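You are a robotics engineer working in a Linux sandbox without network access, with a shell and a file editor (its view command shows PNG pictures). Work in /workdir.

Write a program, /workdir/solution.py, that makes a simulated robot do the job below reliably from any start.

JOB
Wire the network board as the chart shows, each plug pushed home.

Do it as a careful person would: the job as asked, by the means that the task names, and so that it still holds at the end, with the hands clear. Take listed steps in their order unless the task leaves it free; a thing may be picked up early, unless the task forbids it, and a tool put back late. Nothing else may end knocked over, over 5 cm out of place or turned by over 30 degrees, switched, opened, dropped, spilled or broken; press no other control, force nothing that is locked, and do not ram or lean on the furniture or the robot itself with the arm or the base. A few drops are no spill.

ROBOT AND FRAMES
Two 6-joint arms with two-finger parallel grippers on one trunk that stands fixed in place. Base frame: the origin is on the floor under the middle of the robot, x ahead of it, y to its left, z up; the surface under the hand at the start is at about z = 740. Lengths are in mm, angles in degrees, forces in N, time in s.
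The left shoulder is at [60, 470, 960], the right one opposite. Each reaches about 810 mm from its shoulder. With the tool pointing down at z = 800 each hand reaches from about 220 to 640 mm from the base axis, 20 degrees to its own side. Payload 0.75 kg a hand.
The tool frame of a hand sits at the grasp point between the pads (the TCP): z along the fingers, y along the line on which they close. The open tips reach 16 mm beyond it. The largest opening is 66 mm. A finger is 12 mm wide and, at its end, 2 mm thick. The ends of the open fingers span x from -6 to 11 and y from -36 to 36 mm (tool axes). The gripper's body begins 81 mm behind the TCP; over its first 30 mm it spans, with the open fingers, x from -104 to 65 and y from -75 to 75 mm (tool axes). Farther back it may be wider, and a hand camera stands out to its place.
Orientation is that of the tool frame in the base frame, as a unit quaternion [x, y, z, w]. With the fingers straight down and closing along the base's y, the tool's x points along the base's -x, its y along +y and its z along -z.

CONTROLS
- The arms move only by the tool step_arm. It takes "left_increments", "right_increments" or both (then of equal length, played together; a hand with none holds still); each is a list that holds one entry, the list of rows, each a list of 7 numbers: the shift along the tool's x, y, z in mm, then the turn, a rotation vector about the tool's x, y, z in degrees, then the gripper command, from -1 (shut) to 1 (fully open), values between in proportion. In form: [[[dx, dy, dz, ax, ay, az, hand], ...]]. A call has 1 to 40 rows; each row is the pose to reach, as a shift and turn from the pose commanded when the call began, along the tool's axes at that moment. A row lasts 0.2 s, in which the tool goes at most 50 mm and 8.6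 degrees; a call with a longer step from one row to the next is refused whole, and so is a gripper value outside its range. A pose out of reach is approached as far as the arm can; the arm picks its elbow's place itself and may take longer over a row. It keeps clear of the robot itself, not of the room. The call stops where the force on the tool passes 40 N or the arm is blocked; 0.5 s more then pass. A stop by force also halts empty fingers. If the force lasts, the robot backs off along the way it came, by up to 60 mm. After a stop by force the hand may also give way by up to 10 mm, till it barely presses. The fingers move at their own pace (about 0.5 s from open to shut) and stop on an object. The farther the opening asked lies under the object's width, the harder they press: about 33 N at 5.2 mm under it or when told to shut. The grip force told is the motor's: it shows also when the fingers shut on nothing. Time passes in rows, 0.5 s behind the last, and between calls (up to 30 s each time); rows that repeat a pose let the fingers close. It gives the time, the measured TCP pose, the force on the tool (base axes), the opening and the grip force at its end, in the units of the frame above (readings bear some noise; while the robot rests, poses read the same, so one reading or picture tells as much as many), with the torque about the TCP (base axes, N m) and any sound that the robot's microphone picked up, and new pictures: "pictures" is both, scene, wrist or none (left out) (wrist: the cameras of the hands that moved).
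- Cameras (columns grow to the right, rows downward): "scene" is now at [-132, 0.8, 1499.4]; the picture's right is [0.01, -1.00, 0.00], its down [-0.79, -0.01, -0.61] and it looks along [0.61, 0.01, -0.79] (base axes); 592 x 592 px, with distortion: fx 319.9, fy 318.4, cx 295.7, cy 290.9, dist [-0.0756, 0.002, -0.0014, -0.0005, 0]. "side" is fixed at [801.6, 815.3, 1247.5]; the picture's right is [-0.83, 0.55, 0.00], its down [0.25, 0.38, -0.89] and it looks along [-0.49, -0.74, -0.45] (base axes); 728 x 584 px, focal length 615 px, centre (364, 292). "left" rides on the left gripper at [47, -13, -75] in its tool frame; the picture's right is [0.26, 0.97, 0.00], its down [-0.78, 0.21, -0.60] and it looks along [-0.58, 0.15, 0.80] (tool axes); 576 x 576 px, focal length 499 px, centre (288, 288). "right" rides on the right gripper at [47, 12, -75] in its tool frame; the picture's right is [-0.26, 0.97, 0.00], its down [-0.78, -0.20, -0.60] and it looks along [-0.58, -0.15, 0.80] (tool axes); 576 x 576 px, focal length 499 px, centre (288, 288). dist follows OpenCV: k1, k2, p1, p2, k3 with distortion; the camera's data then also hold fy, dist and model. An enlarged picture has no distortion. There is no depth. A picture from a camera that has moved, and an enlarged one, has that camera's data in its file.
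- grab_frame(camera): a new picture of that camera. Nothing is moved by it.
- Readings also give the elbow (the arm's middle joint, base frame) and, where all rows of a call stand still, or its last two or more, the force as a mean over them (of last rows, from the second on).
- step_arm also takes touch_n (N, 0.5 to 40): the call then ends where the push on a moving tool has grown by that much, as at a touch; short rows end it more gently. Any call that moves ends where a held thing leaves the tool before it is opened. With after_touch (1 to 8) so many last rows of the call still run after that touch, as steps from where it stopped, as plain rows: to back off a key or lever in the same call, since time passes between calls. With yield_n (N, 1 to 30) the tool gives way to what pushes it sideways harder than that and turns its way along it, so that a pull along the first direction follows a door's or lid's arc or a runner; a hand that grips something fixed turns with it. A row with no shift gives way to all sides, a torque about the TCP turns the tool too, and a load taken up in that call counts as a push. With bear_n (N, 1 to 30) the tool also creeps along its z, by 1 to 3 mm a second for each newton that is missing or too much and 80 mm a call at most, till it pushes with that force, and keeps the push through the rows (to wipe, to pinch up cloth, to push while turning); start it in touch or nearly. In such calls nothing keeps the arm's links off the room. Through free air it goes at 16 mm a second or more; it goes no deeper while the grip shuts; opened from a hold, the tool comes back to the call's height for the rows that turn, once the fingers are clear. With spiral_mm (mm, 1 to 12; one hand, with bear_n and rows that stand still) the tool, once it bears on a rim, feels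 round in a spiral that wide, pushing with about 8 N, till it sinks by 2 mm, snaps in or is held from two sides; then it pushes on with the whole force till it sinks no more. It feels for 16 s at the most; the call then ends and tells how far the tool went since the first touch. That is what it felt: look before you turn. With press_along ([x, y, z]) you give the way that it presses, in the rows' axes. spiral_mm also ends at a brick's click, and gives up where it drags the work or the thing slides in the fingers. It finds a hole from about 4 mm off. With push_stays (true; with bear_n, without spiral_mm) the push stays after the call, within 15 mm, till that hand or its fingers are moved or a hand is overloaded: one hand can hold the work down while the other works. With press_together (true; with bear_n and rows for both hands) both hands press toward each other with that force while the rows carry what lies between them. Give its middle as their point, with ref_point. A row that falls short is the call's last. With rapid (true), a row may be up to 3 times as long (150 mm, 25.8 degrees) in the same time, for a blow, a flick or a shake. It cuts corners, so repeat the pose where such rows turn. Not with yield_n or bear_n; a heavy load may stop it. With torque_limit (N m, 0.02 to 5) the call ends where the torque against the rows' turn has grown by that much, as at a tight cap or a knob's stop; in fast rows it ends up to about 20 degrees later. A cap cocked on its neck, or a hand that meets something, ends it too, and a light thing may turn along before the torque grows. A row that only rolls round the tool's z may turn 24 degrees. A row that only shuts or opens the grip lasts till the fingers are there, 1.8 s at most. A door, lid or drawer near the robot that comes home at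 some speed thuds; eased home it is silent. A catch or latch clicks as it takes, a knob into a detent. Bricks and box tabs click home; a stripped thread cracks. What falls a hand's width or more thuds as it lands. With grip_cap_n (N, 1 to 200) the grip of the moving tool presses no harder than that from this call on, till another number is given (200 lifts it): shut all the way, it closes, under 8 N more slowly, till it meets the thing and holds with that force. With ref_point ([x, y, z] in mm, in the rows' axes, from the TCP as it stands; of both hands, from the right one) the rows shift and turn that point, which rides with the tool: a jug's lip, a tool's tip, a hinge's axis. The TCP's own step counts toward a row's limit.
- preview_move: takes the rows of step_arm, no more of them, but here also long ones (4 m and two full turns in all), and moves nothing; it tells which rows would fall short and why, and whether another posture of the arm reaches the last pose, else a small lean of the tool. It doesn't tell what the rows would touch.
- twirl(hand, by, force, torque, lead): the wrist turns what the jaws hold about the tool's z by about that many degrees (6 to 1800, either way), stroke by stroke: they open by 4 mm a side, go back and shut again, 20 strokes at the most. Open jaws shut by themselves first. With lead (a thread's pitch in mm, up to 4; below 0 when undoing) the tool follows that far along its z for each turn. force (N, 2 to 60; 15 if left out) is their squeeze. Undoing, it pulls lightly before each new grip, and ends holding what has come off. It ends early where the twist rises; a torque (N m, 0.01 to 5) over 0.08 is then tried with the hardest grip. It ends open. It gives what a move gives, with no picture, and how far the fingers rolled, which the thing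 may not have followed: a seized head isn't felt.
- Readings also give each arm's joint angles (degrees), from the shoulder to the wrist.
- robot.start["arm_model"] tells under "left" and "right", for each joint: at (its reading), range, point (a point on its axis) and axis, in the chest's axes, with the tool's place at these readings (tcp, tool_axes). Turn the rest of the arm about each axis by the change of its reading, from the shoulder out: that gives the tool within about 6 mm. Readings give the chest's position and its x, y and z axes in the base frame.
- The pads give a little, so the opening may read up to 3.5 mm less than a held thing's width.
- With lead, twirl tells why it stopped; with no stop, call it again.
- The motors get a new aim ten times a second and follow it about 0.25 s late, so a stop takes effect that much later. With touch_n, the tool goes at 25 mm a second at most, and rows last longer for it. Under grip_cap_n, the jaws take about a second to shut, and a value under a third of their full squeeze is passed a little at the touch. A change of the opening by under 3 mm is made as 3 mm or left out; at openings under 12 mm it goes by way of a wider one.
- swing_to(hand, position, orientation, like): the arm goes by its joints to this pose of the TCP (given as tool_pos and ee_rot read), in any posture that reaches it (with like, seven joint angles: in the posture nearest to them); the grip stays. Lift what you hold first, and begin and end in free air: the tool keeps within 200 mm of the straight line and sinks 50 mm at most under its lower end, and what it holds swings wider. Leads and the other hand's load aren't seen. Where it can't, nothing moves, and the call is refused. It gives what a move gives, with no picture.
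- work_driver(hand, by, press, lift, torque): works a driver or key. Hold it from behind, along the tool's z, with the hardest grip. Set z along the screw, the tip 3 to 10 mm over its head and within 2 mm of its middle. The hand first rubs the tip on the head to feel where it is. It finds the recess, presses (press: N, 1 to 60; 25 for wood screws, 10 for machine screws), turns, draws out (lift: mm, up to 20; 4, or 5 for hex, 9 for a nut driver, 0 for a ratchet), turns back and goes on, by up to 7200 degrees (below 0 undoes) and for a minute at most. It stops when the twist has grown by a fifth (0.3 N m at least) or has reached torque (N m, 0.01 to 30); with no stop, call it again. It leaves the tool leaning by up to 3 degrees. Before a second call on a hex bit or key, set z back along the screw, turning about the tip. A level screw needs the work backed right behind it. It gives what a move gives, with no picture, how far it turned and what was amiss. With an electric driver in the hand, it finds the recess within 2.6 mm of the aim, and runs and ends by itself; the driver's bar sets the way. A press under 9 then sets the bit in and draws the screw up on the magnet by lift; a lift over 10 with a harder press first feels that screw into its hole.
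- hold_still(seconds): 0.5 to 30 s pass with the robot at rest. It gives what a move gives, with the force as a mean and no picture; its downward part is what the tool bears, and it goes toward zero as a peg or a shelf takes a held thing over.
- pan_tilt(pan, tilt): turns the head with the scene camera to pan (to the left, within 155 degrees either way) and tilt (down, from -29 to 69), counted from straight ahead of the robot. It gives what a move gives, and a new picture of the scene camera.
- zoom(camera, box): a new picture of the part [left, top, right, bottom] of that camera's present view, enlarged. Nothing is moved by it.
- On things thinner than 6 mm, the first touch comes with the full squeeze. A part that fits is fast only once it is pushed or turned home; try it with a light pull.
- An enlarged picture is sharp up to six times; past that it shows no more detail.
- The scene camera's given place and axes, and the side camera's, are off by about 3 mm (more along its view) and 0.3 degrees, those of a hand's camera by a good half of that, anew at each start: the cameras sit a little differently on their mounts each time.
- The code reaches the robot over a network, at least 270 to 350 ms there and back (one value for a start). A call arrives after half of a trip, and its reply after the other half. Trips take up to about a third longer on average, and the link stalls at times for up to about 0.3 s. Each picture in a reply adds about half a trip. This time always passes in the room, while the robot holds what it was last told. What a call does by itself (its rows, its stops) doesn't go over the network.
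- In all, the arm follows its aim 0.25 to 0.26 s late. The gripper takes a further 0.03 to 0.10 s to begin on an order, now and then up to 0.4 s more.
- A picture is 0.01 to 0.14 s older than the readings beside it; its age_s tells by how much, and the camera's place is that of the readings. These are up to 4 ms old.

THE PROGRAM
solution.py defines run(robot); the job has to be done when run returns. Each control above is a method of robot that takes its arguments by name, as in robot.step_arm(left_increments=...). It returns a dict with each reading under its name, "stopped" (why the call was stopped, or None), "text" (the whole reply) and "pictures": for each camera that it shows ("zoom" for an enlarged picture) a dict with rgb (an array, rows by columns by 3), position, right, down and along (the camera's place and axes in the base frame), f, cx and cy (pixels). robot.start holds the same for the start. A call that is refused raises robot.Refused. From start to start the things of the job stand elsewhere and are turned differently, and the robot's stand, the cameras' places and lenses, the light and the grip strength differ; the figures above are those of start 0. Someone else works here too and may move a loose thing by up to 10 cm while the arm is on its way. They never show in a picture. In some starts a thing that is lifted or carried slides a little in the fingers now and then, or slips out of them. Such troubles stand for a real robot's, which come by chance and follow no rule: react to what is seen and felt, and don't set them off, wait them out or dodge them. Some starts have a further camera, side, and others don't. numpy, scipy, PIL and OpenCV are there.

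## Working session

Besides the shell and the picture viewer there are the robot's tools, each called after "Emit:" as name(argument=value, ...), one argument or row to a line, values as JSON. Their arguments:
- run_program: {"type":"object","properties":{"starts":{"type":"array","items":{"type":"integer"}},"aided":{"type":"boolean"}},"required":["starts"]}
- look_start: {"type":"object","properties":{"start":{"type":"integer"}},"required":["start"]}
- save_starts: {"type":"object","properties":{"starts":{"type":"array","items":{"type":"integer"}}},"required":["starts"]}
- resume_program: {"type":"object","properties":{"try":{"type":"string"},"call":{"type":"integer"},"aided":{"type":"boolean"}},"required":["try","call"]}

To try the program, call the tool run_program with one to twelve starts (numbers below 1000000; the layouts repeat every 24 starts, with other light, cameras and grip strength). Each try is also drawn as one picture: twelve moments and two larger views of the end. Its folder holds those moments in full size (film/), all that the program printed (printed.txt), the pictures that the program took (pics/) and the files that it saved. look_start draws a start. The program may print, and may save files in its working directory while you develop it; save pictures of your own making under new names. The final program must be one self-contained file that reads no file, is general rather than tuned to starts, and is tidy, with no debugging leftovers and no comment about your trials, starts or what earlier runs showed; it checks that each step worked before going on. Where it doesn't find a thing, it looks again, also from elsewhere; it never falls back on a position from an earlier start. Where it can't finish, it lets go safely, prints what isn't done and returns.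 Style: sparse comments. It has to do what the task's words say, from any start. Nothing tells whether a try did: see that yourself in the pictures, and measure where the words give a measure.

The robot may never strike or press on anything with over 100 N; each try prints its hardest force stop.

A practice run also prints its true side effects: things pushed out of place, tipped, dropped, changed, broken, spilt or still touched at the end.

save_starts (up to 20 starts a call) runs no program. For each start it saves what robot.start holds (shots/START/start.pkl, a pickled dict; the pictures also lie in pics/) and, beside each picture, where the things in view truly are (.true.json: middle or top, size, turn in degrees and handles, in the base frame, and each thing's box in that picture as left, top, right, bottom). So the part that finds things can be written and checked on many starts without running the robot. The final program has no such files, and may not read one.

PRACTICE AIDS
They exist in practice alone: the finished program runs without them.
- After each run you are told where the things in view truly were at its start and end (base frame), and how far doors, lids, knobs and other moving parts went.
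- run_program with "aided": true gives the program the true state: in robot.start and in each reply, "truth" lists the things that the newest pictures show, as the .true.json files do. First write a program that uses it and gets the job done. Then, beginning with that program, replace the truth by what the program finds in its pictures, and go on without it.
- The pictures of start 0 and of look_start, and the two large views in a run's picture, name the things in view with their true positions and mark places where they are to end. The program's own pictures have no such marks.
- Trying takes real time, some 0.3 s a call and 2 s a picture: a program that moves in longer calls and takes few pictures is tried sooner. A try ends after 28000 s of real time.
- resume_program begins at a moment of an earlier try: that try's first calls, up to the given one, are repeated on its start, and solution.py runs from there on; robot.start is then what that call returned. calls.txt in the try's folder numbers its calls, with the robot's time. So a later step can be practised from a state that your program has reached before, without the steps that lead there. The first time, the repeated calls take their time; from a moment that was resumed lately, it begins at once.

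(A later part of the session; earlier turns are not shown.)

```bash
cd /workdir && cat src/e_skills.py
```

```text
# ---------------------------------------------------------------- handling plugs

WIGGLE = np.r_[np.sin(np.arange(1, 17) * np.pi / 4), 0, 0]


def park(arm):
    rest = shift(320, 430 * arm.outward, 1000) @ aim(0, 0)
    lift(arm, TABLE_Z + 125)
    if norm(untwist(inverse(rest) @ arm.pose)) > 30:
        arm.travel(rest)


def feel_way(arm, tool, force=5):
    """Goes to the pose, or till something resists the hand; tells whether it did."""
    try:
        arm.glide(tool, pace=3, touch_n=force)
    except Setback:
        return True
    return False


def settle(arm, tool, within, tries=3):
    for _ in range(tries):
        arm.glide(tool, pace=5)
        if norm(arm.pose[:3, 3] - tool[:3, 3]) < within or arm.read("force")[2] > 6:
            break


def locate(views, shape, guess, reach, spread, rolls=(0,), yaws=(0,), tilts=(0,)):
    """Fits a plug to hand pictures, starting within reach (pixels) of the guess in the last of them."""
    view, middle = views[-1], shift(-shape.body / 2)
    field, fits = gradients(view, 2), []
    for roll, tilt in product(rolls, tilts):
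        def place(x):
            return guess @ middle @ twist(x) @ turn(y=tilt) @ turn(x=roll) @ inverse(middle)

        starts = []
        for yaw in yaws:
            in_camera = inverse(view.pose) @ place([0, 0, 0, 0, 0, yaw])
            score, moved = slide(view, field, shape.edges(view, in_camera), in_camera, reach)
            move = np.r_[moved / view.focal * (in_camera @ middle)[2, 3], 0] @ view.pose[:3, :3].T @ guess[:3, :3]
            starts.append((score, [*move, 0, 0, yaw]))
        fits.append(Fit(views, shape.edges, place, spread, max(starts)[1], (8, 6, 4, 3, 3), noise=2.5))
    best = max(fits, key=Fit.merit)
    note('locate', cams=[v.pose for v in views], plug=best.pose, guess=guess, net=shape is NETWORK)  #D
    log('  locate', [round(f.support(), 2) for f in fits], [round(best.support(k), 2) for k in range(3)], len(best.hit), ypr(inverse(guess) @ best.pose))  #D
    return best


class Load:
    """A plug in an arm's fingers; `held` is its pose in the tool frame."""

    def __init__(self, arm, shape, pose):
        self.arm, self.shape, self.held = arm, shape, inverse(arm.pose) @ pose
        arm.load = self

    @property
    def pose(self):
        return self.arm.pose @ self.held

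    @property
    def pitch(self):
        return np.degrees(np.arctan2(self.held[2, 0], -self.held[0, 0]))

    @property
    def upright(self):
        """Whether the fingers hold it across the side that lies level in the socket."""
        return self.shape is POWER or 12.9 < self.arm.read("opening") < 14.8

    @property
    def rolls(self):
        """The turns about its own axis that agree with the fingers' opening."""
        if self.shape is POWER or self.arm.read("opening") < 14.8:
            return [90 if self.upright else 0]
        sides = self.shape.width, self.shape.height
        off_corner = np.degrees(np.arccos(min(1, (self.arm.read("opening") + PAD_GIVE) / norm(sides))))
        return [0, 90] + [way * (heading(sides) + off) for way in (1, -1) for off in (off_corner, -off_corner)]

    def tool(self, pose):
        return pose @ inverse(self.held)

    def offset(self, socket):
        return (inverse(socket) @ self.pose)[:3, 3]

    def feel(self):
        widest = self.shape.width if self.shape is POWER else norm((self.shape.width, self.shape.height))
        if not self.shape.width - 1.4 < self.arm.read("opening") + PAD_GIVE < widest + 1:
            raise Setback("the fingers do not hold the plug's body")

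    def square(self):
        """Closing fingers centre the plug between them and turn it parallel to their pads."""
        middle = shift(-self.shape.body / 2)
        x, _, z = (self.held @ middle)[:3, 3]
        self.held = shift(x, 0, z) @ inverse(aim(0, self.pitch)) @ inverse(middle)

    def check(self, view):
        """Measures how the plug sits, allowing for a slip, and masks it in the view; tells whether it shows."""
        self.feel()
        loose = 0.3 if len(self.rolls) == 1 else 8
        fit = locate([view], self.shape, self.pose, 6, [1, 0.3, 1, loose, 1, 0.3], self.rolls)
        slipped = locate([view], self.shape, self.pose, 30, [4, 0.3, 4, loose, 10, 0.3], self.rolls,
                         tilts=[0] if fit.support() > 0.5 else (-20, 0, 20))
        if slipped.support() > fit.support() + 0.1:
            fit = slipped
        if fit.support() > 0.35:
            self.held = inverse(self.arm.pose) @ unroll(fit.pose, self.pose)[0]
        for _, outline in self.shape.hulls(view, inverse(view.pose) @ fit.pose):
            view.hide(outline)
        return fit.support() > 0.35


def unroll(pose, like):
    """A plug's pose turned about its axis to lie like another, and the roll that this takes away."""
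    roll = heading((inverse(like) @ pose)[1:3, 1])
    return pose @ turn(x=-roll), roll


def spot(view, shape, guess, rolls):
    """Finds a plug near the guess; a twisted cable may hold it tilted."""
    fit = locate([view], shape, guess, 60, [10, 10, 4, 10, 4, 12], rolls, (-12, 0, 12))
    if fit.support() < 0.7:
        fits = [locate([view], shape, guess @ turn(z=yaw), 80, [12, 12, 5, 10, 8, 12], rolls, (-9, 0, 9), (-12, 0, 15, 30))
                for yaw in (-27, 0, 27)]
        wide = max(fits, key=Fit.merit)
        log('wide', fit.support(), wide.support(), ypr(fit.pose), ypr(wide.pose))  #D
        if wide.support() > fit.support() + 0.12:
            return wide
    return fit


def grasp(arm, shape, pose, pitch, lean, opening=PICK_OPENING, behind=0, depth=None):
    """Finds the plug with the hand's camera and shuts the fingers on its body, or so far behind; gives its pose."""
    def over(back, up, ease=0):
        up += 0 if depth else abs(lean) / 12
        return level(pose, shape) @ turn(x=lean) @ shift(-back, 0, up) @ hold(shape, pitch - ease, depth=depth)

    rolls = range(0, 180, 30) if shape is NETWORK else [0]
    arm.set_grip(PICK_OPENING + 8)
    approach = [over(20, up) for up in (100, 70) if can_reach(arm, over(20, up))]
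    views = [arm.travel(*approach[:1], over(20, 40), look=True, rest=1)]
    fit = spot(views[0], shape, pose, rolls)
    if fit.support() < 0.4:
        raise Missing("the plug is not where it was seen")
    pose, _ = unroll(fit.pose, level(fit.pose, shape))
    if clearance(over(behind, 2), opening, arm.rig) < 0 and not depth:
        raise Setback("there is no room for the hand at the plug")
    arm.set_grip(PICK_OPENING)
    views.append(arm.glide(over(2, 15), look=True, rest=1))
    fit = locate(views, shape, pose, 12, [3, 3, 4, 10, 6, 4], rolls, tilts=(-8, 0, 8))
    backward = locate(views, shape, fit.pose @ shift(-shape.body) @ turn(z=180), 6, [3, 3, 4, 10, 5, 4])
    if fit.support() < max(0.42, backward.support()):
        raise Missing("the plug does not lie as it was seen")
    pose, tilt = fit.pose, -np.degrees(np.arcsin(fit.pose[2, 0]))
    if abs(tilt) > 6 and not behind and can_reach(arm, over(0, 0, tilt)):
        if clearance(over(0, 0, tilt), opening, arm.rig) > 2:
            pitch -= tilt
            arm.glide(over(0, 15))
    if opening < PICK_OPENING:
        arm.set_grip(opening)
        settle(arm, over(behind, 12), 0.7)
    settle(arm, over(behind, -2 * (behind > 0)), 1.0)
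    arm.jaws(0, rest=4)
    arm.taken_at = None if depth else arm.pose
    log('shut', arm.read('opening'), ypr(inverse(over(behind, 0)) @ arm.pose), ypr(pose))  #D
    return pose


def take_hold(arm, shape, pose):
    load = Load(arm, shape, pose)
    load.square()
    load.feel()
    return load


def pick(arm, shape, *grip):
    load = take_hold(arm, shape, grasp(arm, shape, *grip))
    load.check(arm.draw(load.tool(load.pose @ shift(z=50)), look=True, rest=1))
    return load


def lift(arm, height):
    if arm.pose[2, 3] < height - 10:
        arm.rise(height - arm.pose[2, 3])


def foremost(rig):
    """How far ahead the hands can turn a lead about without meeting the board."""
    return np.clip(rig.board[0, 3] - 75, 345, 430)


def hoist(arm, spots):
    """Takes what the hand holds to the first of these spots that is within reach, as far as the lead comes freely."""
    lift(arm, TABLE_Z + 90)
    tools = [rigid(arm.pose[:3, :3], spot) for spot in spots]
    with suppress(Snag):
        arm.travel(*[tool for tool in tools if can_reach(arm, tool)][:1])


def put_down(arm, tool):
    """Carries what the hand holds to this pose and lets go of it."""
    lift(arm, TABLE_Z + 90)
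    arm.travel(shift(z=75) @ tool, shift(z=14) @ tool)
    settle(arm, shift(z=2) @ tool, 2.0, 2)
    arm.jaws(PICK_OPENING)
    arm.rise(60)


def take_cable(arm, colour, pose, grip):
    """Finds the cable with the hand's camera, near this pose on the table, and lifts it."""
    arm.set_grip(56)
    layer = Chart([arm.travel(shift(z=100) @ pose @ grip, shift(z=40) @ pose @ grip, look=True, rest=1)]).layers[colour]
    found, aside = max((on_map(layer, carry(pose @ shift(y=aside) @ turn(z=yaw), patch(range(-12, 13, 2), (-2, 0, 2)))).mean()
                        - abs(aside) / 100, aside) for aside in range(-24, 25) for yaw in (-24, -12, 0, 12, 24))
    log('cable seen', found, aside)  #D
    if found < 0.15:
        raise Setback("the cable is not where it was seen")
    tool = pose @ shift(y=aside) @ grip
    arm.set_grip(PICK_OPENING)
    arm.glide(shift(z=15) @ tool)
    feel_way(arm, shift(z=-12) @ tool)
    arm.jaws(0, rest=4)
    arm.taken_at = arm.pose
    lift_cable(arm)


def lift_cable(arm):
    arm.draw(arm.pose @ shift(z=-45))
    log('cable', arm.read('opening'))  #D
    if arm.read("opening") < 1:
        raise Setback("the fingers missed the cable")


def regrip(load, pitch, way, ahead):
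    """The other hand takes a network plug by its nose, turns it upright and hands it back."""
    arm, helper, shape = load.arm, load.arm.other, load.shape
    meeting = shift(ahead, 40 * arm.outward, 880) @ turn(z=-110 * arm.outward)
    by_nose = shift(18) @ aim(180, 90) @ shift(-3)
    lift(arm, TABLE_Z + 100)
    load.check(arm.travel(load.tool(meeting), look=True, rest=1))
    pose, loose = load.pose, 1 if len(load.rolls) == 1 else 10
    helper.set_grip(PICK_OPENING + 8)
    views = [helper.travel(pose @ shift(90, 0, 30) @ by_nose, pose @ shift(35) @ by_nose, look=True, rest=1)]
    pose, _ = unroll(locate(views, shape, pose, 50, [5, 5, 5, loose, 2, 1.5], load.rolls).pose, pose)
    helper.set_grip(PICK_OPENING)
    views.append(helper.glide(pose @ shift(12) @ by_nose, look=True, rest=1))
    fit = locate(views, shape, pose, 12, [3, 3, 3, loose, 1, 1], load.rolls)
    if fit.support() < 0.35:
        raise Setback("the other hand does not see the plug")
    pose, rolled = unroll(fit.pose, pose)
    roll = 90 * (way if abs(rolled) < 15 else np.sign(rolled)) - rolled
    by_nose = turn(x=(rolled + 45) % 90 - 45) @ by_nose
    log('rolled', rolled, roll, load.rolls)  #D
    if loose > 1:
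        helper.glide(pose @ shift(14) @ by_nose)
    settle(helper, pose @ by_nose, 1.0)
    between = pose @ inverse(load.pose)
    helper.jaws(0, rest=4)
    log('nose', helper.read('opening'), ypr(inverse(pose @ by_nose) @ helper.pose), arm.joints, helper.joints)  #D
    if np.abs(helper.read("opening") + PAD_GIVE - 2 * shape.solids[NOSE][:, 1:].max(0)).min() > 0.9:
        raise Setback("the other hand missed the plug's nose")
    in_helper = inverse(helper.pose) @ between @ load.pose
    arm.jaws(PICK_OPENING + 8)
    steps = np.linspace(0, 1, 13)[1:]
    path = [helper.joints]
    for share in (1 - np.cos(np.pi * steps)) / 2:
        path.append(helper.solve(pose @ turn(x=roll * share) @ inverse(in_helper), path[-1]))
    helper.follow(path[1:])
    pose = inverse(between) @ helper.pose @ in_helper @ turn(x=-roll)
    by_body = hold(shape, pitch, depth=10)
    for _ in range(2):
        arm.set_grip(PICK_OPENING + 8)
        views = [arm.glide(pose @ shift(-4, 0, 16) @ by_body, look=True, rest=1)]
        pose = locate(views, shape, pose, 30, [3, 3, 3, 2 + loose / 2, 3, 3], [90]).pose @ turn(x=-90)
        views.append(arm.glide(pose @ by_body, look=True, rest=1))
        pose = locate(views, shape, pose, 8, [2, 2, 2, 2, 2, 2], [90]).pose @ turn(x=-90)
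        settle(arm, pose @ by_body, 1.2, 2)
        arm.jaws(0, rest=4)
        log('regrip', arm.read('opening'), ypr(inverse(pose @ by_body) @ arm.pose), helper.joints)  #D
        if arm.read("opening") > 10:
            break
    helper.jaws(PICK_OPENING)
    load = take_hold(arm, shape, pose)
    helper.glide(shift(y=70 * helper.outward) @ helper.pose, pace=20, afresh=True)
    park(helper)
    return load


class Press:
    """Presses by commanding each soft joint beyond where it stands, as far as its share of the force asks."""

    def __init__(self, arm, point):
        self.arm, self.joints = arm, arm.joints
        _, axes, points = arm.chain(self.joints)
        self.levers = np.cross(axes, point - points) / 1000

    def command(self, force, joints=None):
        joints = self.joints if joints is None else joints
        return self.arm.chain(joints - self.arm.offsets + np.clip(GIVE * (self.levers @ force), -7, 7))[0]


def brace(arm, socket, pusher):
    """Sets the shut fingertips on a box, ready to hold the board against the pushing hand."""
    tool = brace_pose(arm, socket, pusher)
    if tool is None:
        raise Setback("there is no place to hold the board")
    arm.set_grip(0)
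    arm.travel(shift(z=70) @ tool, shift(z=10) @ tool)
    if not feel_way(arm, shift(z=-25) @ tool):
        raise Setback("the box to lean on is not felt")
    log('brace', (arm.pose - tool)[:3, 3], carry(inverse(arm.rig.board), tool[:3, 3]), arm.joints)  #D
    return Press(arm, (arm.pose @ FINGERTIP)[:3, 3])


def line_up(load, socket):
    """Brings the plug's nose into the socket's mouth; gives the socket's pose as this hand sees it.
    The hand only ever advances, since each reversal of a joint costs accuracy."""
    arm, rig = load.arm, load.arm.rig
    target = push_pose(arm, rig.board, socket)
    for again in (False, True, True):
        if again:
            arm.glide(load.tool(load.pose @ shift(-14)), pace=4)
        shown = 0
        for gap, rise, reach in ((30, 20, 24), (11, 0, 24), (5, 0, 0)):
            view = arm.glide(load.tool(target @ shift(-load.shape.nose - gap, 0, rise)), afresh=gap > 20, look=True, rest=1)
            if not load.check(view) and gap < 20:
                raise Setback("the plug is not seen in the fingers")
            if clearance(load.tool(target), load.shape.height, rig, plugs=False) < 0.5:
                raise Setback("the plug has slipped too far in the fingers")
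            before = inverse(target) @ load.pose  #D
            fit = rig.sight_board(arm, view, reach)
            target = push_pose(arm, fit.pose if max(fit.support(), fit.support(socket)) > 0.35 else rig.board, socket)
            log('board', fit.support(), fit.support(socket), (fit.part == socket).sum(), ypr(before), ypr(inverse(target) @ load.pose))  #D
            note('ins', cam=arm.pose @ arm.mount, plug=load.pose @ turn(x=90), board=fit.pose, net=load.shape is NETWORK)  #D
            shown += gap < 20 and fit.support(socket) > 0.4
        if not shown:
            raise Setback("the socket is not seen")
        for _ in range(4):
            arm.glide(load.tool(target @ shift(load.offset(target)[0] + 3)))
            log('creep', load.offset(target), arm.read('force'))  #D
        if norm(load.offset(target)[1:]) < 2.3:
            break
    return target


def push_home(load, target, holder):
    """Pushes harder and harder, against the other hand's pull, and wiggles the plug till it snaps in.
    Tells whether the plug has entered the socket."""
    arm, rig, axis, snaps = load.arm, load.arm.rig, target[:3, 0], load.arm.rig.snaps
    pusher, trim, entered = Press(arm, target[:3, 3]), np.zeros(3), False

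    def press(rows):
        nose, commands = target @ shift(load.offset(target)[0] + 5), {arm: [], holder.arm: []}
        for push, sway in rows:
            tool = load.tool(nose @ turn(*np.multiply((4, 0, 2), sway * (push > 10))) @ shift(-5))
            force = axis * push + (trim + (0, 0, 3.5 * sway)) * min(1, push / 10)
            commands[arm].append(pusher.command(force, arm.solve(tool, pusher.joints)))
            commands[holder.arm].append(holder.command((0, 0, -26) - axis * 0.5 * push))
        rig.play(commands)

    try:
        holder.arm.send([holder.command((0, 0, -force)) for force in (6, 12, 18, 24)])
        for push in (4, 8, 12, 14, 16, 18, 20, 22, 24, 26, 28, 31, 34, 37):
            press([(push, sway) for sway in WIGGLE[8 * (push < 10):]])
            (depth, *aside), felt = load.offset(target), arm.read("force")
            log('push', push, ypr(inverse(target) @ load.pose), felt.round(), trim.round(), (holder.arm.pose - holder.arm.chain(holder.joints)[0])[:3, 3].round(1), holder.arm.read('force').round())  #D
            if push <= 18:
                sunk = depth + load.shape.nose
                entered = sunk > 2 and norm(aside) < max(2.4, sunk / 2)
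                trim = np.clip(trim + 0.3 * (felt - axis * (felt @ axis)), -3, 3)
            if rig.snaps > snaps or depth > 11 or (push >= 18 and not entered):
                break
        press([(push * share, 0) for share in (1, 1, 0.75, 0.5, 0.25, 0)])
        holder.arm.send([holder.command((0, 0, -force)) for force in (16, 8, 0)])
    except Setback as stop:
        print(f"the push was cut short: {stop}")
    rig.cover[12:, 12:] += np.diag([9, 9, 0.5])
    return entered or rig.snaps > snaps


def insert(load, socket):
    """Pushes the held plug into the socket and lets go of it there."""
    arm, helper, rig = load.arm, load.arm.other, load.arm.rig
    lift(arm, TABLE_Z + 90)
    for reach in (24, 60):
        target = push_pose(arm, rig.board, socket)
        view = arm.travel(load.tool(target @ shift(-70, 0, 45)), look=True, rest=1)
        load.check(view)
        fit = rig.sight_board(arm, view, reach)
        log('first sight', fit.support())  #D
        holder = brace(helper, socket, load.tool(target))
        target = line_up(load, socket)
        if push_home(load, target, holder) or feel_way(arm, shift(*-35 * target[:3, 0]) @ arm.pose, 9):
            return leave_socket(arm)
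        helper.rise(30)
    raise Setback("the plug does not enter the socket")


def push_again(arm, shape, socket, pitch):
    """Takes hold of a plug that sticks in its socket and pushes it on."""
    target = push_pose(arm, arm.rig.board, socket)
    holder = brace(arm.other, socket, target @ hold(shape, pitch))
    load = take_hold(arm, shape, grasp(arm, shape, target @ shift(-4), pitch, unroll(target, arm.rig.board)[1], depth=8))
    push_home(load, rigid(target[:3, :3], load.pose[:3, 3]) @ shift(3), holder)
    leave_socket(arm)


def leave_socket(arm):
    arm.jaws(PICK_OPENING)
    arm.glide(shift(-15, 0, 40) @ arm.pose, afresh=True)
    arm.other.rise(30)
```

```bash
cd /workdir && cat src/c_arm.py src/d_plan.py
```

```text
# ---------------------------------------------------------------- the arms

JOINTS = [0, 1, 3, 4, 5, 6]
WRIST = shift(z=-200)
PLAY = np.array([0.28, 0.5, 0.3, 0.1, 0.1, 0.08])  # degrees by which friction makes each joint trail
GIVE = np.array([0.78, 0.25, 0.215, 1.1, 0.5, 1.0])  # degrees per newton metre
STRAIGHT = 12  # a wrist bent by fewer degrees may leave this zone turned either way
OFFSET_SPREAD = np.array([1.2, 0.8, 0.9, 3.5, 1.8, 2.5])


class Setback(Exception):
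    """A step did not work; it may be tried again."""


class Snag(Setback):
    """A lead that is being carried has caught on something."""


class Missing(Setback):
    """A closer look shows no plug where one was expected."""


def aim(yaw, pitch):
    """The hand pointing down, then leaning forward by pitch toward the heading yaw."""
    return turn(z=yaw) @ turn(y=180 - pitch)


class Arm:
    """One arm. Poses are where the hand truly is: the readings corrected by the rig's joint offsets."""

    def __init__(self, rig, side):
        self.rig, self.side = rig, side
        self.outward = 1 if side == "left" else -1
        self.slot = slice(0, 6) if side == "left" else slice(6, 12)
        model = rig.now["arm_model"][side]
        self.chest = rigid(np.array(rig.now["chest axes"]).T, rig.now["chest position"])
        self.zero, self.limits, self.points, self.axes = (
            np.array(model[key], float)[JOINTS] for key in ("at", "range", "point", "axis"))
        self.tip = rigid(Rotation.from_matrix(np.array(model["tool_axes"]).T).as_matrix(), model["tcp"])
        self.shoulder = carry(self.chest, self.points[0])
        self.command, self.lead, self.grip = self.reading, np.zeros(6), 1.0
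        self.load = self.taken_at = None
        self.mount = inverse(self.reading) @ View(rig.now["pictures"][side]).pose

    def read(self, name):
        return np.array(self.rig.now[f"{self.side}_{name}"], float)

    @property
    def reading(self):
        return rigid(Rotation.from_quat(self.read("ee_rot")).as_matrix(), self.read("tool_pos"))

    @property
    def holding(self):
        return self.grip == -1 and 1 < self.read("opening") < 21

    @property
    def other(self):
        return self.rig.right if self.side == "left" else self.rig.left

    @property
    def offsets(self):
        return self.rig.state[self.slot]

    @property
    def joints(self):
        return self.solve(self.reading, self.read("joint angles")[JOINTS]) + self.offsets

    @property
    def pose(self):
        return self.chain(self.joints)[0]

    def chain(self, joints):
        """The tool's pose, and each joint's axis and a point on it."""
        pose, axes, points = self.chest, [], []
        for axis, point, angle in zip(self.axes, self.points, joints - self.zero):
            axes.append(pose[:3, :3] @ axis)
            points.append(carry(pose, point))
            spin = cv2.Rodrigues(axis * np.radians(angle))[0]
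            pose = pose @ rigid(spin, point - spin @ point)
        return pose @ self.tip, np.array(axes), np.array(points)

    def radial(self, pose):
        """The level line from the shoulder to the wrist."""
        return ((pose @ WRIST)[:3, 3] - self.shoulder) * (1, 1, 0)

    def spare(self, pose):
        """About how much farther the arm could reach."""
        return 590 - norm((pose @ WRIST)[..., :3, 3] - self.shoulder)

    def solve(self, pose, joints):
        """The joint angles nearest to the given ones that reach the pose, as far as it can be reached."""
        joints = np.array(joints, float)
        for _ in range(25):
            now, axes, points = self.chain(joints)
            wrist = (now @ WRIST)[:3, 3]
            miss = np.r_[(pose @ WRIST)[:3, 3] - wrist, 5 * untwist(pose @ inverse(now))[3:]]
            if norm(miss) < 0.05:
                break
            slope = np.vstack([np.radians(np.cross(axes, wrist - points)).T, 5 * axes.T])
            step = np.linalg.solve(slope.T @ slope + 0.01 * np.eye(6), slope.T @ miss).reshape(2, 3)
            joints += (step / np.maximum(1, norm(step) / 40)[:, None]).ravel()
            joints[2] = np.clip(joints[2], 20, 175)
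        return joints

    def posture(self, pose):
        """The joint angles for a pose, with the wrist turned the easier way; None if out of reach."""
        joints = self.solve(pose, (30, 10, 110, 0, 50, 30))
        ways = [wrap(joints), wrap(joints * (1, 1, 1, 1, -1, 1) + (0, 0, 0, 180, 0, 180))]
        ways = [way for way in ways if (way > self.limits[:, 0] + 6).all() and (way < self.limits[:, 1] - 6).all()]
        if not ways or joints[1] < -30 or norm(untwist(inverse(pose) @ self.chain(joints)[0])) > 1:
            return None
        return min(ways, key=lambda way: abs(way[3]) + 0.3 * abs(way[5]))

    def path(self, start, goal, pace):
        """Joint angles, row by row, that ease the tool along a line, bent outward where the arm would fold up."""
        ends = [self.chain(joints)[0] for joints in (start, goal)]
        here, there = (pose[:3, 3] for pose in ends)
        least = min(330, *(norm(self.radial(pose)) for pose in ends))
        count = int(np.ceil(1.6 * max(norm(there - here) / pace, norm(goal - start) / 8, 0.1)))
        rows = []
        for share in (1 - np.cos(np.linspace(0, np.pi, count + 1)[1:])) / 2:
            joints = start + share * (goal - start)
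            for _ in range(4):
                pose, axes, points = self.chain(joints)
                slope = np.radians(np.cross(axes, pose[:3, 3] - points))[:3]
                miss = here + share * (there - here) - pose[:3, 3]
                radial = self.radial(shift(*miss) @ pose)
                miss += unit(radial) * max(0, least - norm(radial))
                joints[:3] += np.linalg.solve(slope @ slope.T + 0.3 * np.eye(3), slope @ miss)
            rows.append(joints)
        return rows

    def send(self, commands, look=False, rest=0, **options):
        """Plays commanded poses, then rests for so many rows; gives the hand camera's view if asked."""
        self.rig.play({self: commands + ([self.command] + commands)[-1:] * rest}, look, **options)
        return self.view(self.rig.now["pictures"][self.side]) if look else None

    def swing(self, joints):
        """A short move by the joints; tells whether the robot found a way."""
        pose = self.chain(joints - self.offsets)[0]
        try:
            self.rig.call("swing_to", hand=self.side, position=pose[:3, 3].tolist(),
                          orientation=Rotation.from_matrix(pose[:3, :3]).as_quat().tolist(),
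                          like=np.insert(joints - self.offsets, 2, 0).tolist())
        except Setback:
            return False
        self.command = pose
        self.rig.check()
        return True

    def follow(self, path, afresh=False, **options):
        """Moves along joint angles, leading each joint by its play in the way that it is going."""
        last = self.joints
        bias = self.solve(self.command, last - self.offsets) + self.offsets - last - self.lead
        commands = []
        for row, joints in enumerate(path):
            self.lead, last = np.clip(self.lead + 5 * (joints - last), -PLAY, PLAY), joints
            kept = 1 - (row + 1) / len(path) if afresh else 1
            commands.append(self.chain(joints - self.offsets + self.lead + kept * bias)[0])
        return self.send(commands, **options)

    def haul(self, path, **options):
        """Follows a long path; with a lead in the fingers it goes piece by piece and stops if the hand is held back."""
        first, strain = 0, -10
        for row, joints in enumerate(path[:-1] if self.holding else []):
            if norm((self.chain(joints)[0] - self.pose)[:3, 3]) > (26 if strain < -5 else 10):
                self.follow(path[first:row + 1], afresh=True)
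                first = row + 1
                force, lag = self.read("force"), norm((self.command - self.reading)[:2, 3])
                strain = max(norm(force) + 1.2 * lag - 24, 3 * (-force[2] - 6.5))
                if strain > 2 * self.rig.snags:
                    log('snag', (self.command - self.reading)[:3, 3], self.read('force'), self.pose[:3, 3])  #D
                    self.rig.snags = min(self.rig.snags + 1, 3)
                    self.follow(path[row::-1][:5], afresh=True)
                    raise Snag("the lead has caught on something")
        return self.follow(path[first:], afresh=True, **options)

    def glide(self, pose, pace=8.0, **options):
        """A short move that keeps the arm's posture."""
        start = self.joints
        return self.follow(self.path(start, self.solve(pose, start), pace), **options)

    def travel(self, *poses, **options):
        """A long move through free air, by way of these poses; it swings across the straight wrist."""
        path = [self.joints]
        for pose in poses:
            goal = self.posture(pose)
            if goal is None:
                raise Setback(f"the {self.side} arm cannot reach {pose[:3, 3].round()}")
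            path += self.path(path[-1], goal, 14 if self.holding else 40)
        rows, across = [], []
        for last, joints in zip(path, path[1:]):
            (across if abs(last[4]) < STRAIGHT else rows).append(joints)
            if across and (abs(joints[4]) >= STRAIGHT or joints is path[-1]):
                self.haul(rows)
                rows, across = [] if self.swing(joints) else across, []
        return self.haul(rows, **options)

    def draw(self, pose, **options):
        """A short move that stops if a lead holds the hand back."""
        start = self.joints
        return self.haul(self.path(start, self.solve(pose, start), 14), **options)

    def rise(self, height):
        self.draw(shift(z=height) @ self.pose)

        self.load = None
        self.grip = float(np.clip(opening / 33 - 1, -1, 1))

    def jaws(self, opening, rest=3, **options):
        self.set_grip(opening)
        return self.send([], rest=rest, **options)

    def view(self, picture):
        view, pose = View(picture), self.pose
        view.pose = pose @ self.mount
        hide_fingers(view, pose, self.read("opening"))
        return view

    def find_mount(self):
        """Finds from the fingers' outline where the camera sits on the hand."""
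        view = View(self.rig.now["pictures"][self.side])
        view.pose, edges = np.eye(4), finger_edges(self.read("opening"))
        field, in_camera = gradients(view, 2), inverse(self.mount)
        rough = search(view, field, edges, in_camera, [0], range(-6, 7, 2), 40)
        start = np.r_[carry(in_camera, FINGER[1]) - carry(rough, FINGER[1]), 0, 0, 0]
        fit = Fit([view], lambda *_: edges, lambda x: inverse(twist(x)) @ in_camera,
                  [1.6] * 3 + [0.17] * 3, start, (12, 8, 6, 4, 3, 2))
        if fit.support() > 0.7:
            self.mount = inverse(fit.pose)
        return fit.support() > 0.7


class Rig:
    """The robot, with a Kalman filter over both arms' joint offsets and the board's place and heading."""

    def __init__(self, robot):
        self.robot, self.now, self.filled = robot, robot.start, []
        self.snaps = self.pops = self.snags = 0
        self.state = np.zeros(15)
        self.cover = np.diag(np.r_[OFFSET_SPREAD, OFFSET_SPREAD, 6, 6, 0.5] ** 2)
        self.arms = self.left, self.right = Arm(self, "left"), Arm(self, "right")

    def call(self, control, **arguments):
        try:
            reply = getattr(self.robot, control)(**arguments)
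        except self.robot.Refused as refusal:
            raise Setback(f"{control} was refused: {refusal}") from refusal
        if "left_tool_pos" in reply:
            self.now = reply
        heard = " ".join(line for line in reply["text"].splitlines() if line.startswith("heard"))
        self.snaps += "snap" in heard
        self.pops += "pop" in heard
        return reply

    def play(self, commands, look=False, **options):
        """Plays the commanded poses of one arm or both, split into as many rows and calls as the robot asks."""
        rows = [[arm.command for arm in commands]]
        for poses in zip(*commands.values()):
            moves = [(last, untwist(inverse(last) @ pose)) for last, pose in zip(rows[-1], poses)]
            count = 1 + int(max(max(norm(step[:3]) / 45, norm(step[3:]) / 8) for _, step in moves))
            rows += [[last @ twist(step * (k + 1) / count) for last, step in moves] for k in range(count)]
        for first in range(1, len(rows), 40):
            batch = dict(zip(commands, zip(*rows[first:first + 40])))
            for arm, poses in batch.items():
                options[f"{arm.side}_increments"] = [[[*untwist(inverse(arm.command) @ pose).tolist(), arm.grip]
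                                                      for pose in poses]]
            self.call("step_arm", pictures="wrist" if look and first + 40 >= len(rows) else "none", **options)
            for arm, poses in batch.items():
                arm.command = poses[-1]
            self.check()

    def check(self):
        """After a stop, both arms are commanded to where they stand."""
        if self.now["stopped"] or "out of reach" in self.now["text"]:
            for arm in self.arms:
                arm.command = arm.reading
            raise Setback(self.now["stopped"] or "a pose was out of reach")

    @property
    def board(self):
        return board_pose(self.state[12:])

    def sight_board(self, arm, view, reach=0):
        """Fits the board in a hand's picture, searching within reach (pixels), and learns from a sound fit."""
        readings = arm.joints - arm.offsets

        def in_camera(change):
            state = self.state + change[:15]
            hand = arm.chain(readings + state[arm.slot])[0] @ twist(change[15:])
            return inverse(hand @ arm.mount) @ board_pose(state[12:])

        expected = in_camera(np.zeros(21))
        slope = np.stack([untwist(in_camera(0.01 * e) @ inverse(expected)) / 0.01 for e in np.eye(21)], 1)
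        drift = np.r_[np.zeros(12), 0.2, 0.2, 0.03, 0.3, 0.3, 0.3, 0.2, 0.2, 0.2]
        drift[arm.slot] = 0.06 * OFFSET_SPREAD
        cover = np.pad(self.cover, (0, 6)) + np.diag(drift ** 2)
        root = np.linalg.cholesky(slope @ cover @ slope.T)
        starts = [expected]
        if reach:
            field, doubt = gradients(view, 2), np.linspace(-reach, reach, 11)
            rough = search(view, field, BOARD, expected, 0.1 * doubt, 0.18 * doubt[1::2], reach)
            starts.append(search(view, field, BOARD, rough, (-1, 0, 1), (-4, 0, 4), 14))
        fit = max((Fit([view], lambda *_: BOARD, lambda x: view.pose @ twist(root @ x) @ expected, np.ones(6),
                       np.linalg.solve(root, untwist(rough @ inverse(expected))), (10, 8, 6, 4, 3, 2), noise=1.5)
                   for rough in starts), key=Fit.support)
        if fit.support() > 0.45:
            gain = np.linalg.solve(root, slope @ cover).T
            self.state = self.state + (gain @ fit.x)[:15]
            self.cover = (cover - gain @ (np.eye(6) - np.linalg.inv(fit.certainty + np.eye(6))) @ gain.T)[:15, :15]
            fit.pose = arm.pose @ arm.mount @ inverse(view.pose) @ fit.pose
        return fit


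# ---------------------------------------------------------------- choosing grips

PICK_OPENING = 28
PAD_GIVE = 1.25  # the opening reads this much less than the width of what is held
PUSH_PITCHES = (30, 35, 40, 45, 25)
REGRIP_PITCHES = (30, 20, 10, 40)
TOW_PITCHES = (30, 40, 20, 10, 0, -15, -30)
FINGERTIP = shift(8, 0, 16)
PLATE = np.array([[(-500, -900, 790), (180, 900, 829)]])
BASKET = np.array([[(5, 350, -50), (300, 700, 80)]])
BOARD_BLOCKS = np.array([[(-1, -335, -50), (139, 335, 14)], [(105, 24, -50), (139, 204, 150)]]
                        + [[(0, right, -50), (depth, left, height)] for left, right, height, depth, *_ in BOXES])
PLUG_BLOCKS = np.array([[(-48, y - 9, -50), (0, y + 9, 41)] for y in SOCKET_Y])


def hand_points(opening):
    fingers = [(x, side * (opening / 2 + thick), z) for side in (1, -1) for z, thick, span in (
        (16, 2, (-2, 9)), (2, 8, (-7, 12)), (-12, 15, (-13, 15)), (-28, 22, (-21, 20)),
        (-45, 29, (-31, 0, 31)), (-60, 29, (-31, 0, 31))) for x in span]
    rail = [(x, y, z) for x in (-25, 28) for y in np.linspace(-76, 76, 9) for z in (-74, -100)]
    cameras = [(x, y, z) for y in (-25, 0, 25)
               for x, z in ((61, -78), (50, -72), (-118, -115), (-108, -96), (-75, -110), (-75, -140))]
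    wrist = [(x, y, z) for x in (-30, 25) for y in (-30, 30) for z in (-130, -165, -200, -235)]
    return np.array(fingers + rail + cameras + wrist)


def gap_to(blocks, points):
    outside = np.maximum(blocks[:, 0] - points[:, None], points[:, None] - blocks[:, 1])
    return (norm(np.maximum(outside, 0)) + np.minimum(outside.max(-1), 0)).min()


def clearance(tool, opening, rig, plugs=True):
    """How far the hand stays from the board and the plugs in it, from what stands beside it and from the robot's plate."""
    points = carry(tool, hand_points(opening))
    above_leads = points[hand_points(opening)[:, 2] < -50, 2].min() - TABLE_Z - 15
    blocks = np.r_[BOARD_BLOCKS, BASKET, PLUG_BLOCKS[rig.filled if plugs else []]]
    return min(above_leads, gap_to(PLATE, points), gap_to(blocks, carry(inverse(rig.board), points)))


def hands_apart(tool, other):
    return cKDTree(carry(tool, hand_points(15))).query(carry(other, hand_points(15)))[0].min()


def level(pose, shape):
    """A plug's pose without its tilt and roll, the middle of its body kept in place."""
    return shift(*carry(pose, (-shape.body / 2, 0, 0))) @ turn(z=heading(pose[:3, 0])) @ shift(shape.body / 2)


def hold(shape, pitch, lean=0, depth=None):
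    """The tool in the plug's frame; with no depth given, the fingertips go as deep as the table lets them."""
    if depth is None:
        tilt = np.radians(pitch)
        depth = (5.4 - abs(lean) / 10 - 5.3 * abs(np.sin(tilt))) / np.cos(tilt)
    return shift(-shape.body / 2 - 1) @ turn(x=lean) @ aim(0, pitch) @ shift(-3, 0, depth - 16)


def can_reach(arm, *tools):
    return all(arm.spare(tool) > -30 and arm.posture(tool) is not None for tool in tools)


def push_pose(arm, board, socket):
    """The plug's pose in the socket; a round one goes in rolled toward the shoulder if the arm is short of reach."""
    pose = socket_pose(board, socket)
    short = 25 - arm.spare(pose @ shift(30) @ hold(POWER, 30))
    return pose if socket in NETWORK_SOCKETS else pose @ turn(x=-arm.outward * np.clip(short / 2.2, 0, 26))


def push_pitches(arm, shape, socket):
    """The pitches of the hand with which this arm can push a plug into the socket."""
    tools = {pitch: socket @ shift(30) @ hold(shape, pitch) for pitch in PUSH_PITCHES}
    return [pitch for pitch, tool in tools.items() if can_reach(arm, tool) and arm.posture(tool)[2] > 32]


def grips(arm, shape, pose, pitches):
    """The ways (cost, pitch, lean) in which this arm can take a plug off the table, best first."""
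    found, pose = [], level(pose, shape)
    for rank, pitch in enumerate(pitches):
        for lean in (0, 8, -8, 16, -16, 24, -24):
            tool = pose @ hold(shape, pitch, lean)
            gap = clearance(tool, PICK_OPENING, arm.rig)
            if gap > 2 and can_reach(arm, tool, pose @ turn(x=lean) @ shift(-20, 0, 40) @ hold(shape, pitch)):
                _, _, elbow, _, wrist, _ = arm.posture(tool)
                cost = rank + abs(lean) / 4 + max(0, 10 - gap) + max(0, 15 - abs(wrist)) / 2 + max(0, 45 - elbow) / 2
                found.append((cost, pitch, lean))
                if gap > 10:
                    break
    return sorted(found)


def brace_pose(arm, socket, pusher):
    """Where this arm's fingertips press on a box, as near to the socket as the pushing hand allows."""
    spots = [(45, y, height) for left, right, height, *_ in BOXES for y in np.arange(right + 22, left - 21, 10)]
    for spot in sorted(spots, key=lambda spot: abs(spot[1] - SOCKET_Y[socket])):
        point = carry(arm.rig.board, spot)
        yaw = heading(point - arm.shoulder)
        for pitch in (20, 30, 40):
            tool = shift(*point) @ aim(yaw, pitch) @ inverse(FINGERTIP)
            if ((spot[1] - SOCKET_Y[socket]) * arm.outward > 100 and can_reach(arm, tool)
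                    and (arm.posture(tool)[[2, 4]] > (40, 15)).all() and hands_apart(tool, pusher) > 45
                    and clearance(shift(z=20) @ tool, 0, arm.rig) > 15):
                return tool
    return None


def find_pushers(rig, socket):
    """The arms that can push a plug into this socket while the other holds the board, with their pitches."""
    shape, pushers = NETWORK if socket in NETWORK_SOCKETS else POWER, {}
    for arm in sorted(rig.arms, key=lambda arm: norm(socket_pose(rig.board, socket)[:3, 3] - arm.shoulder)):
        target = push_pose(arm, rig.board, socket)
        pitches = push_pitches(arm, shape, target)
        if pitches and brace_pose(arm.other, socket, target @ hold(shape, pitches[0])) is not None:
            pushers[arm] = pitches
    return pushers
```

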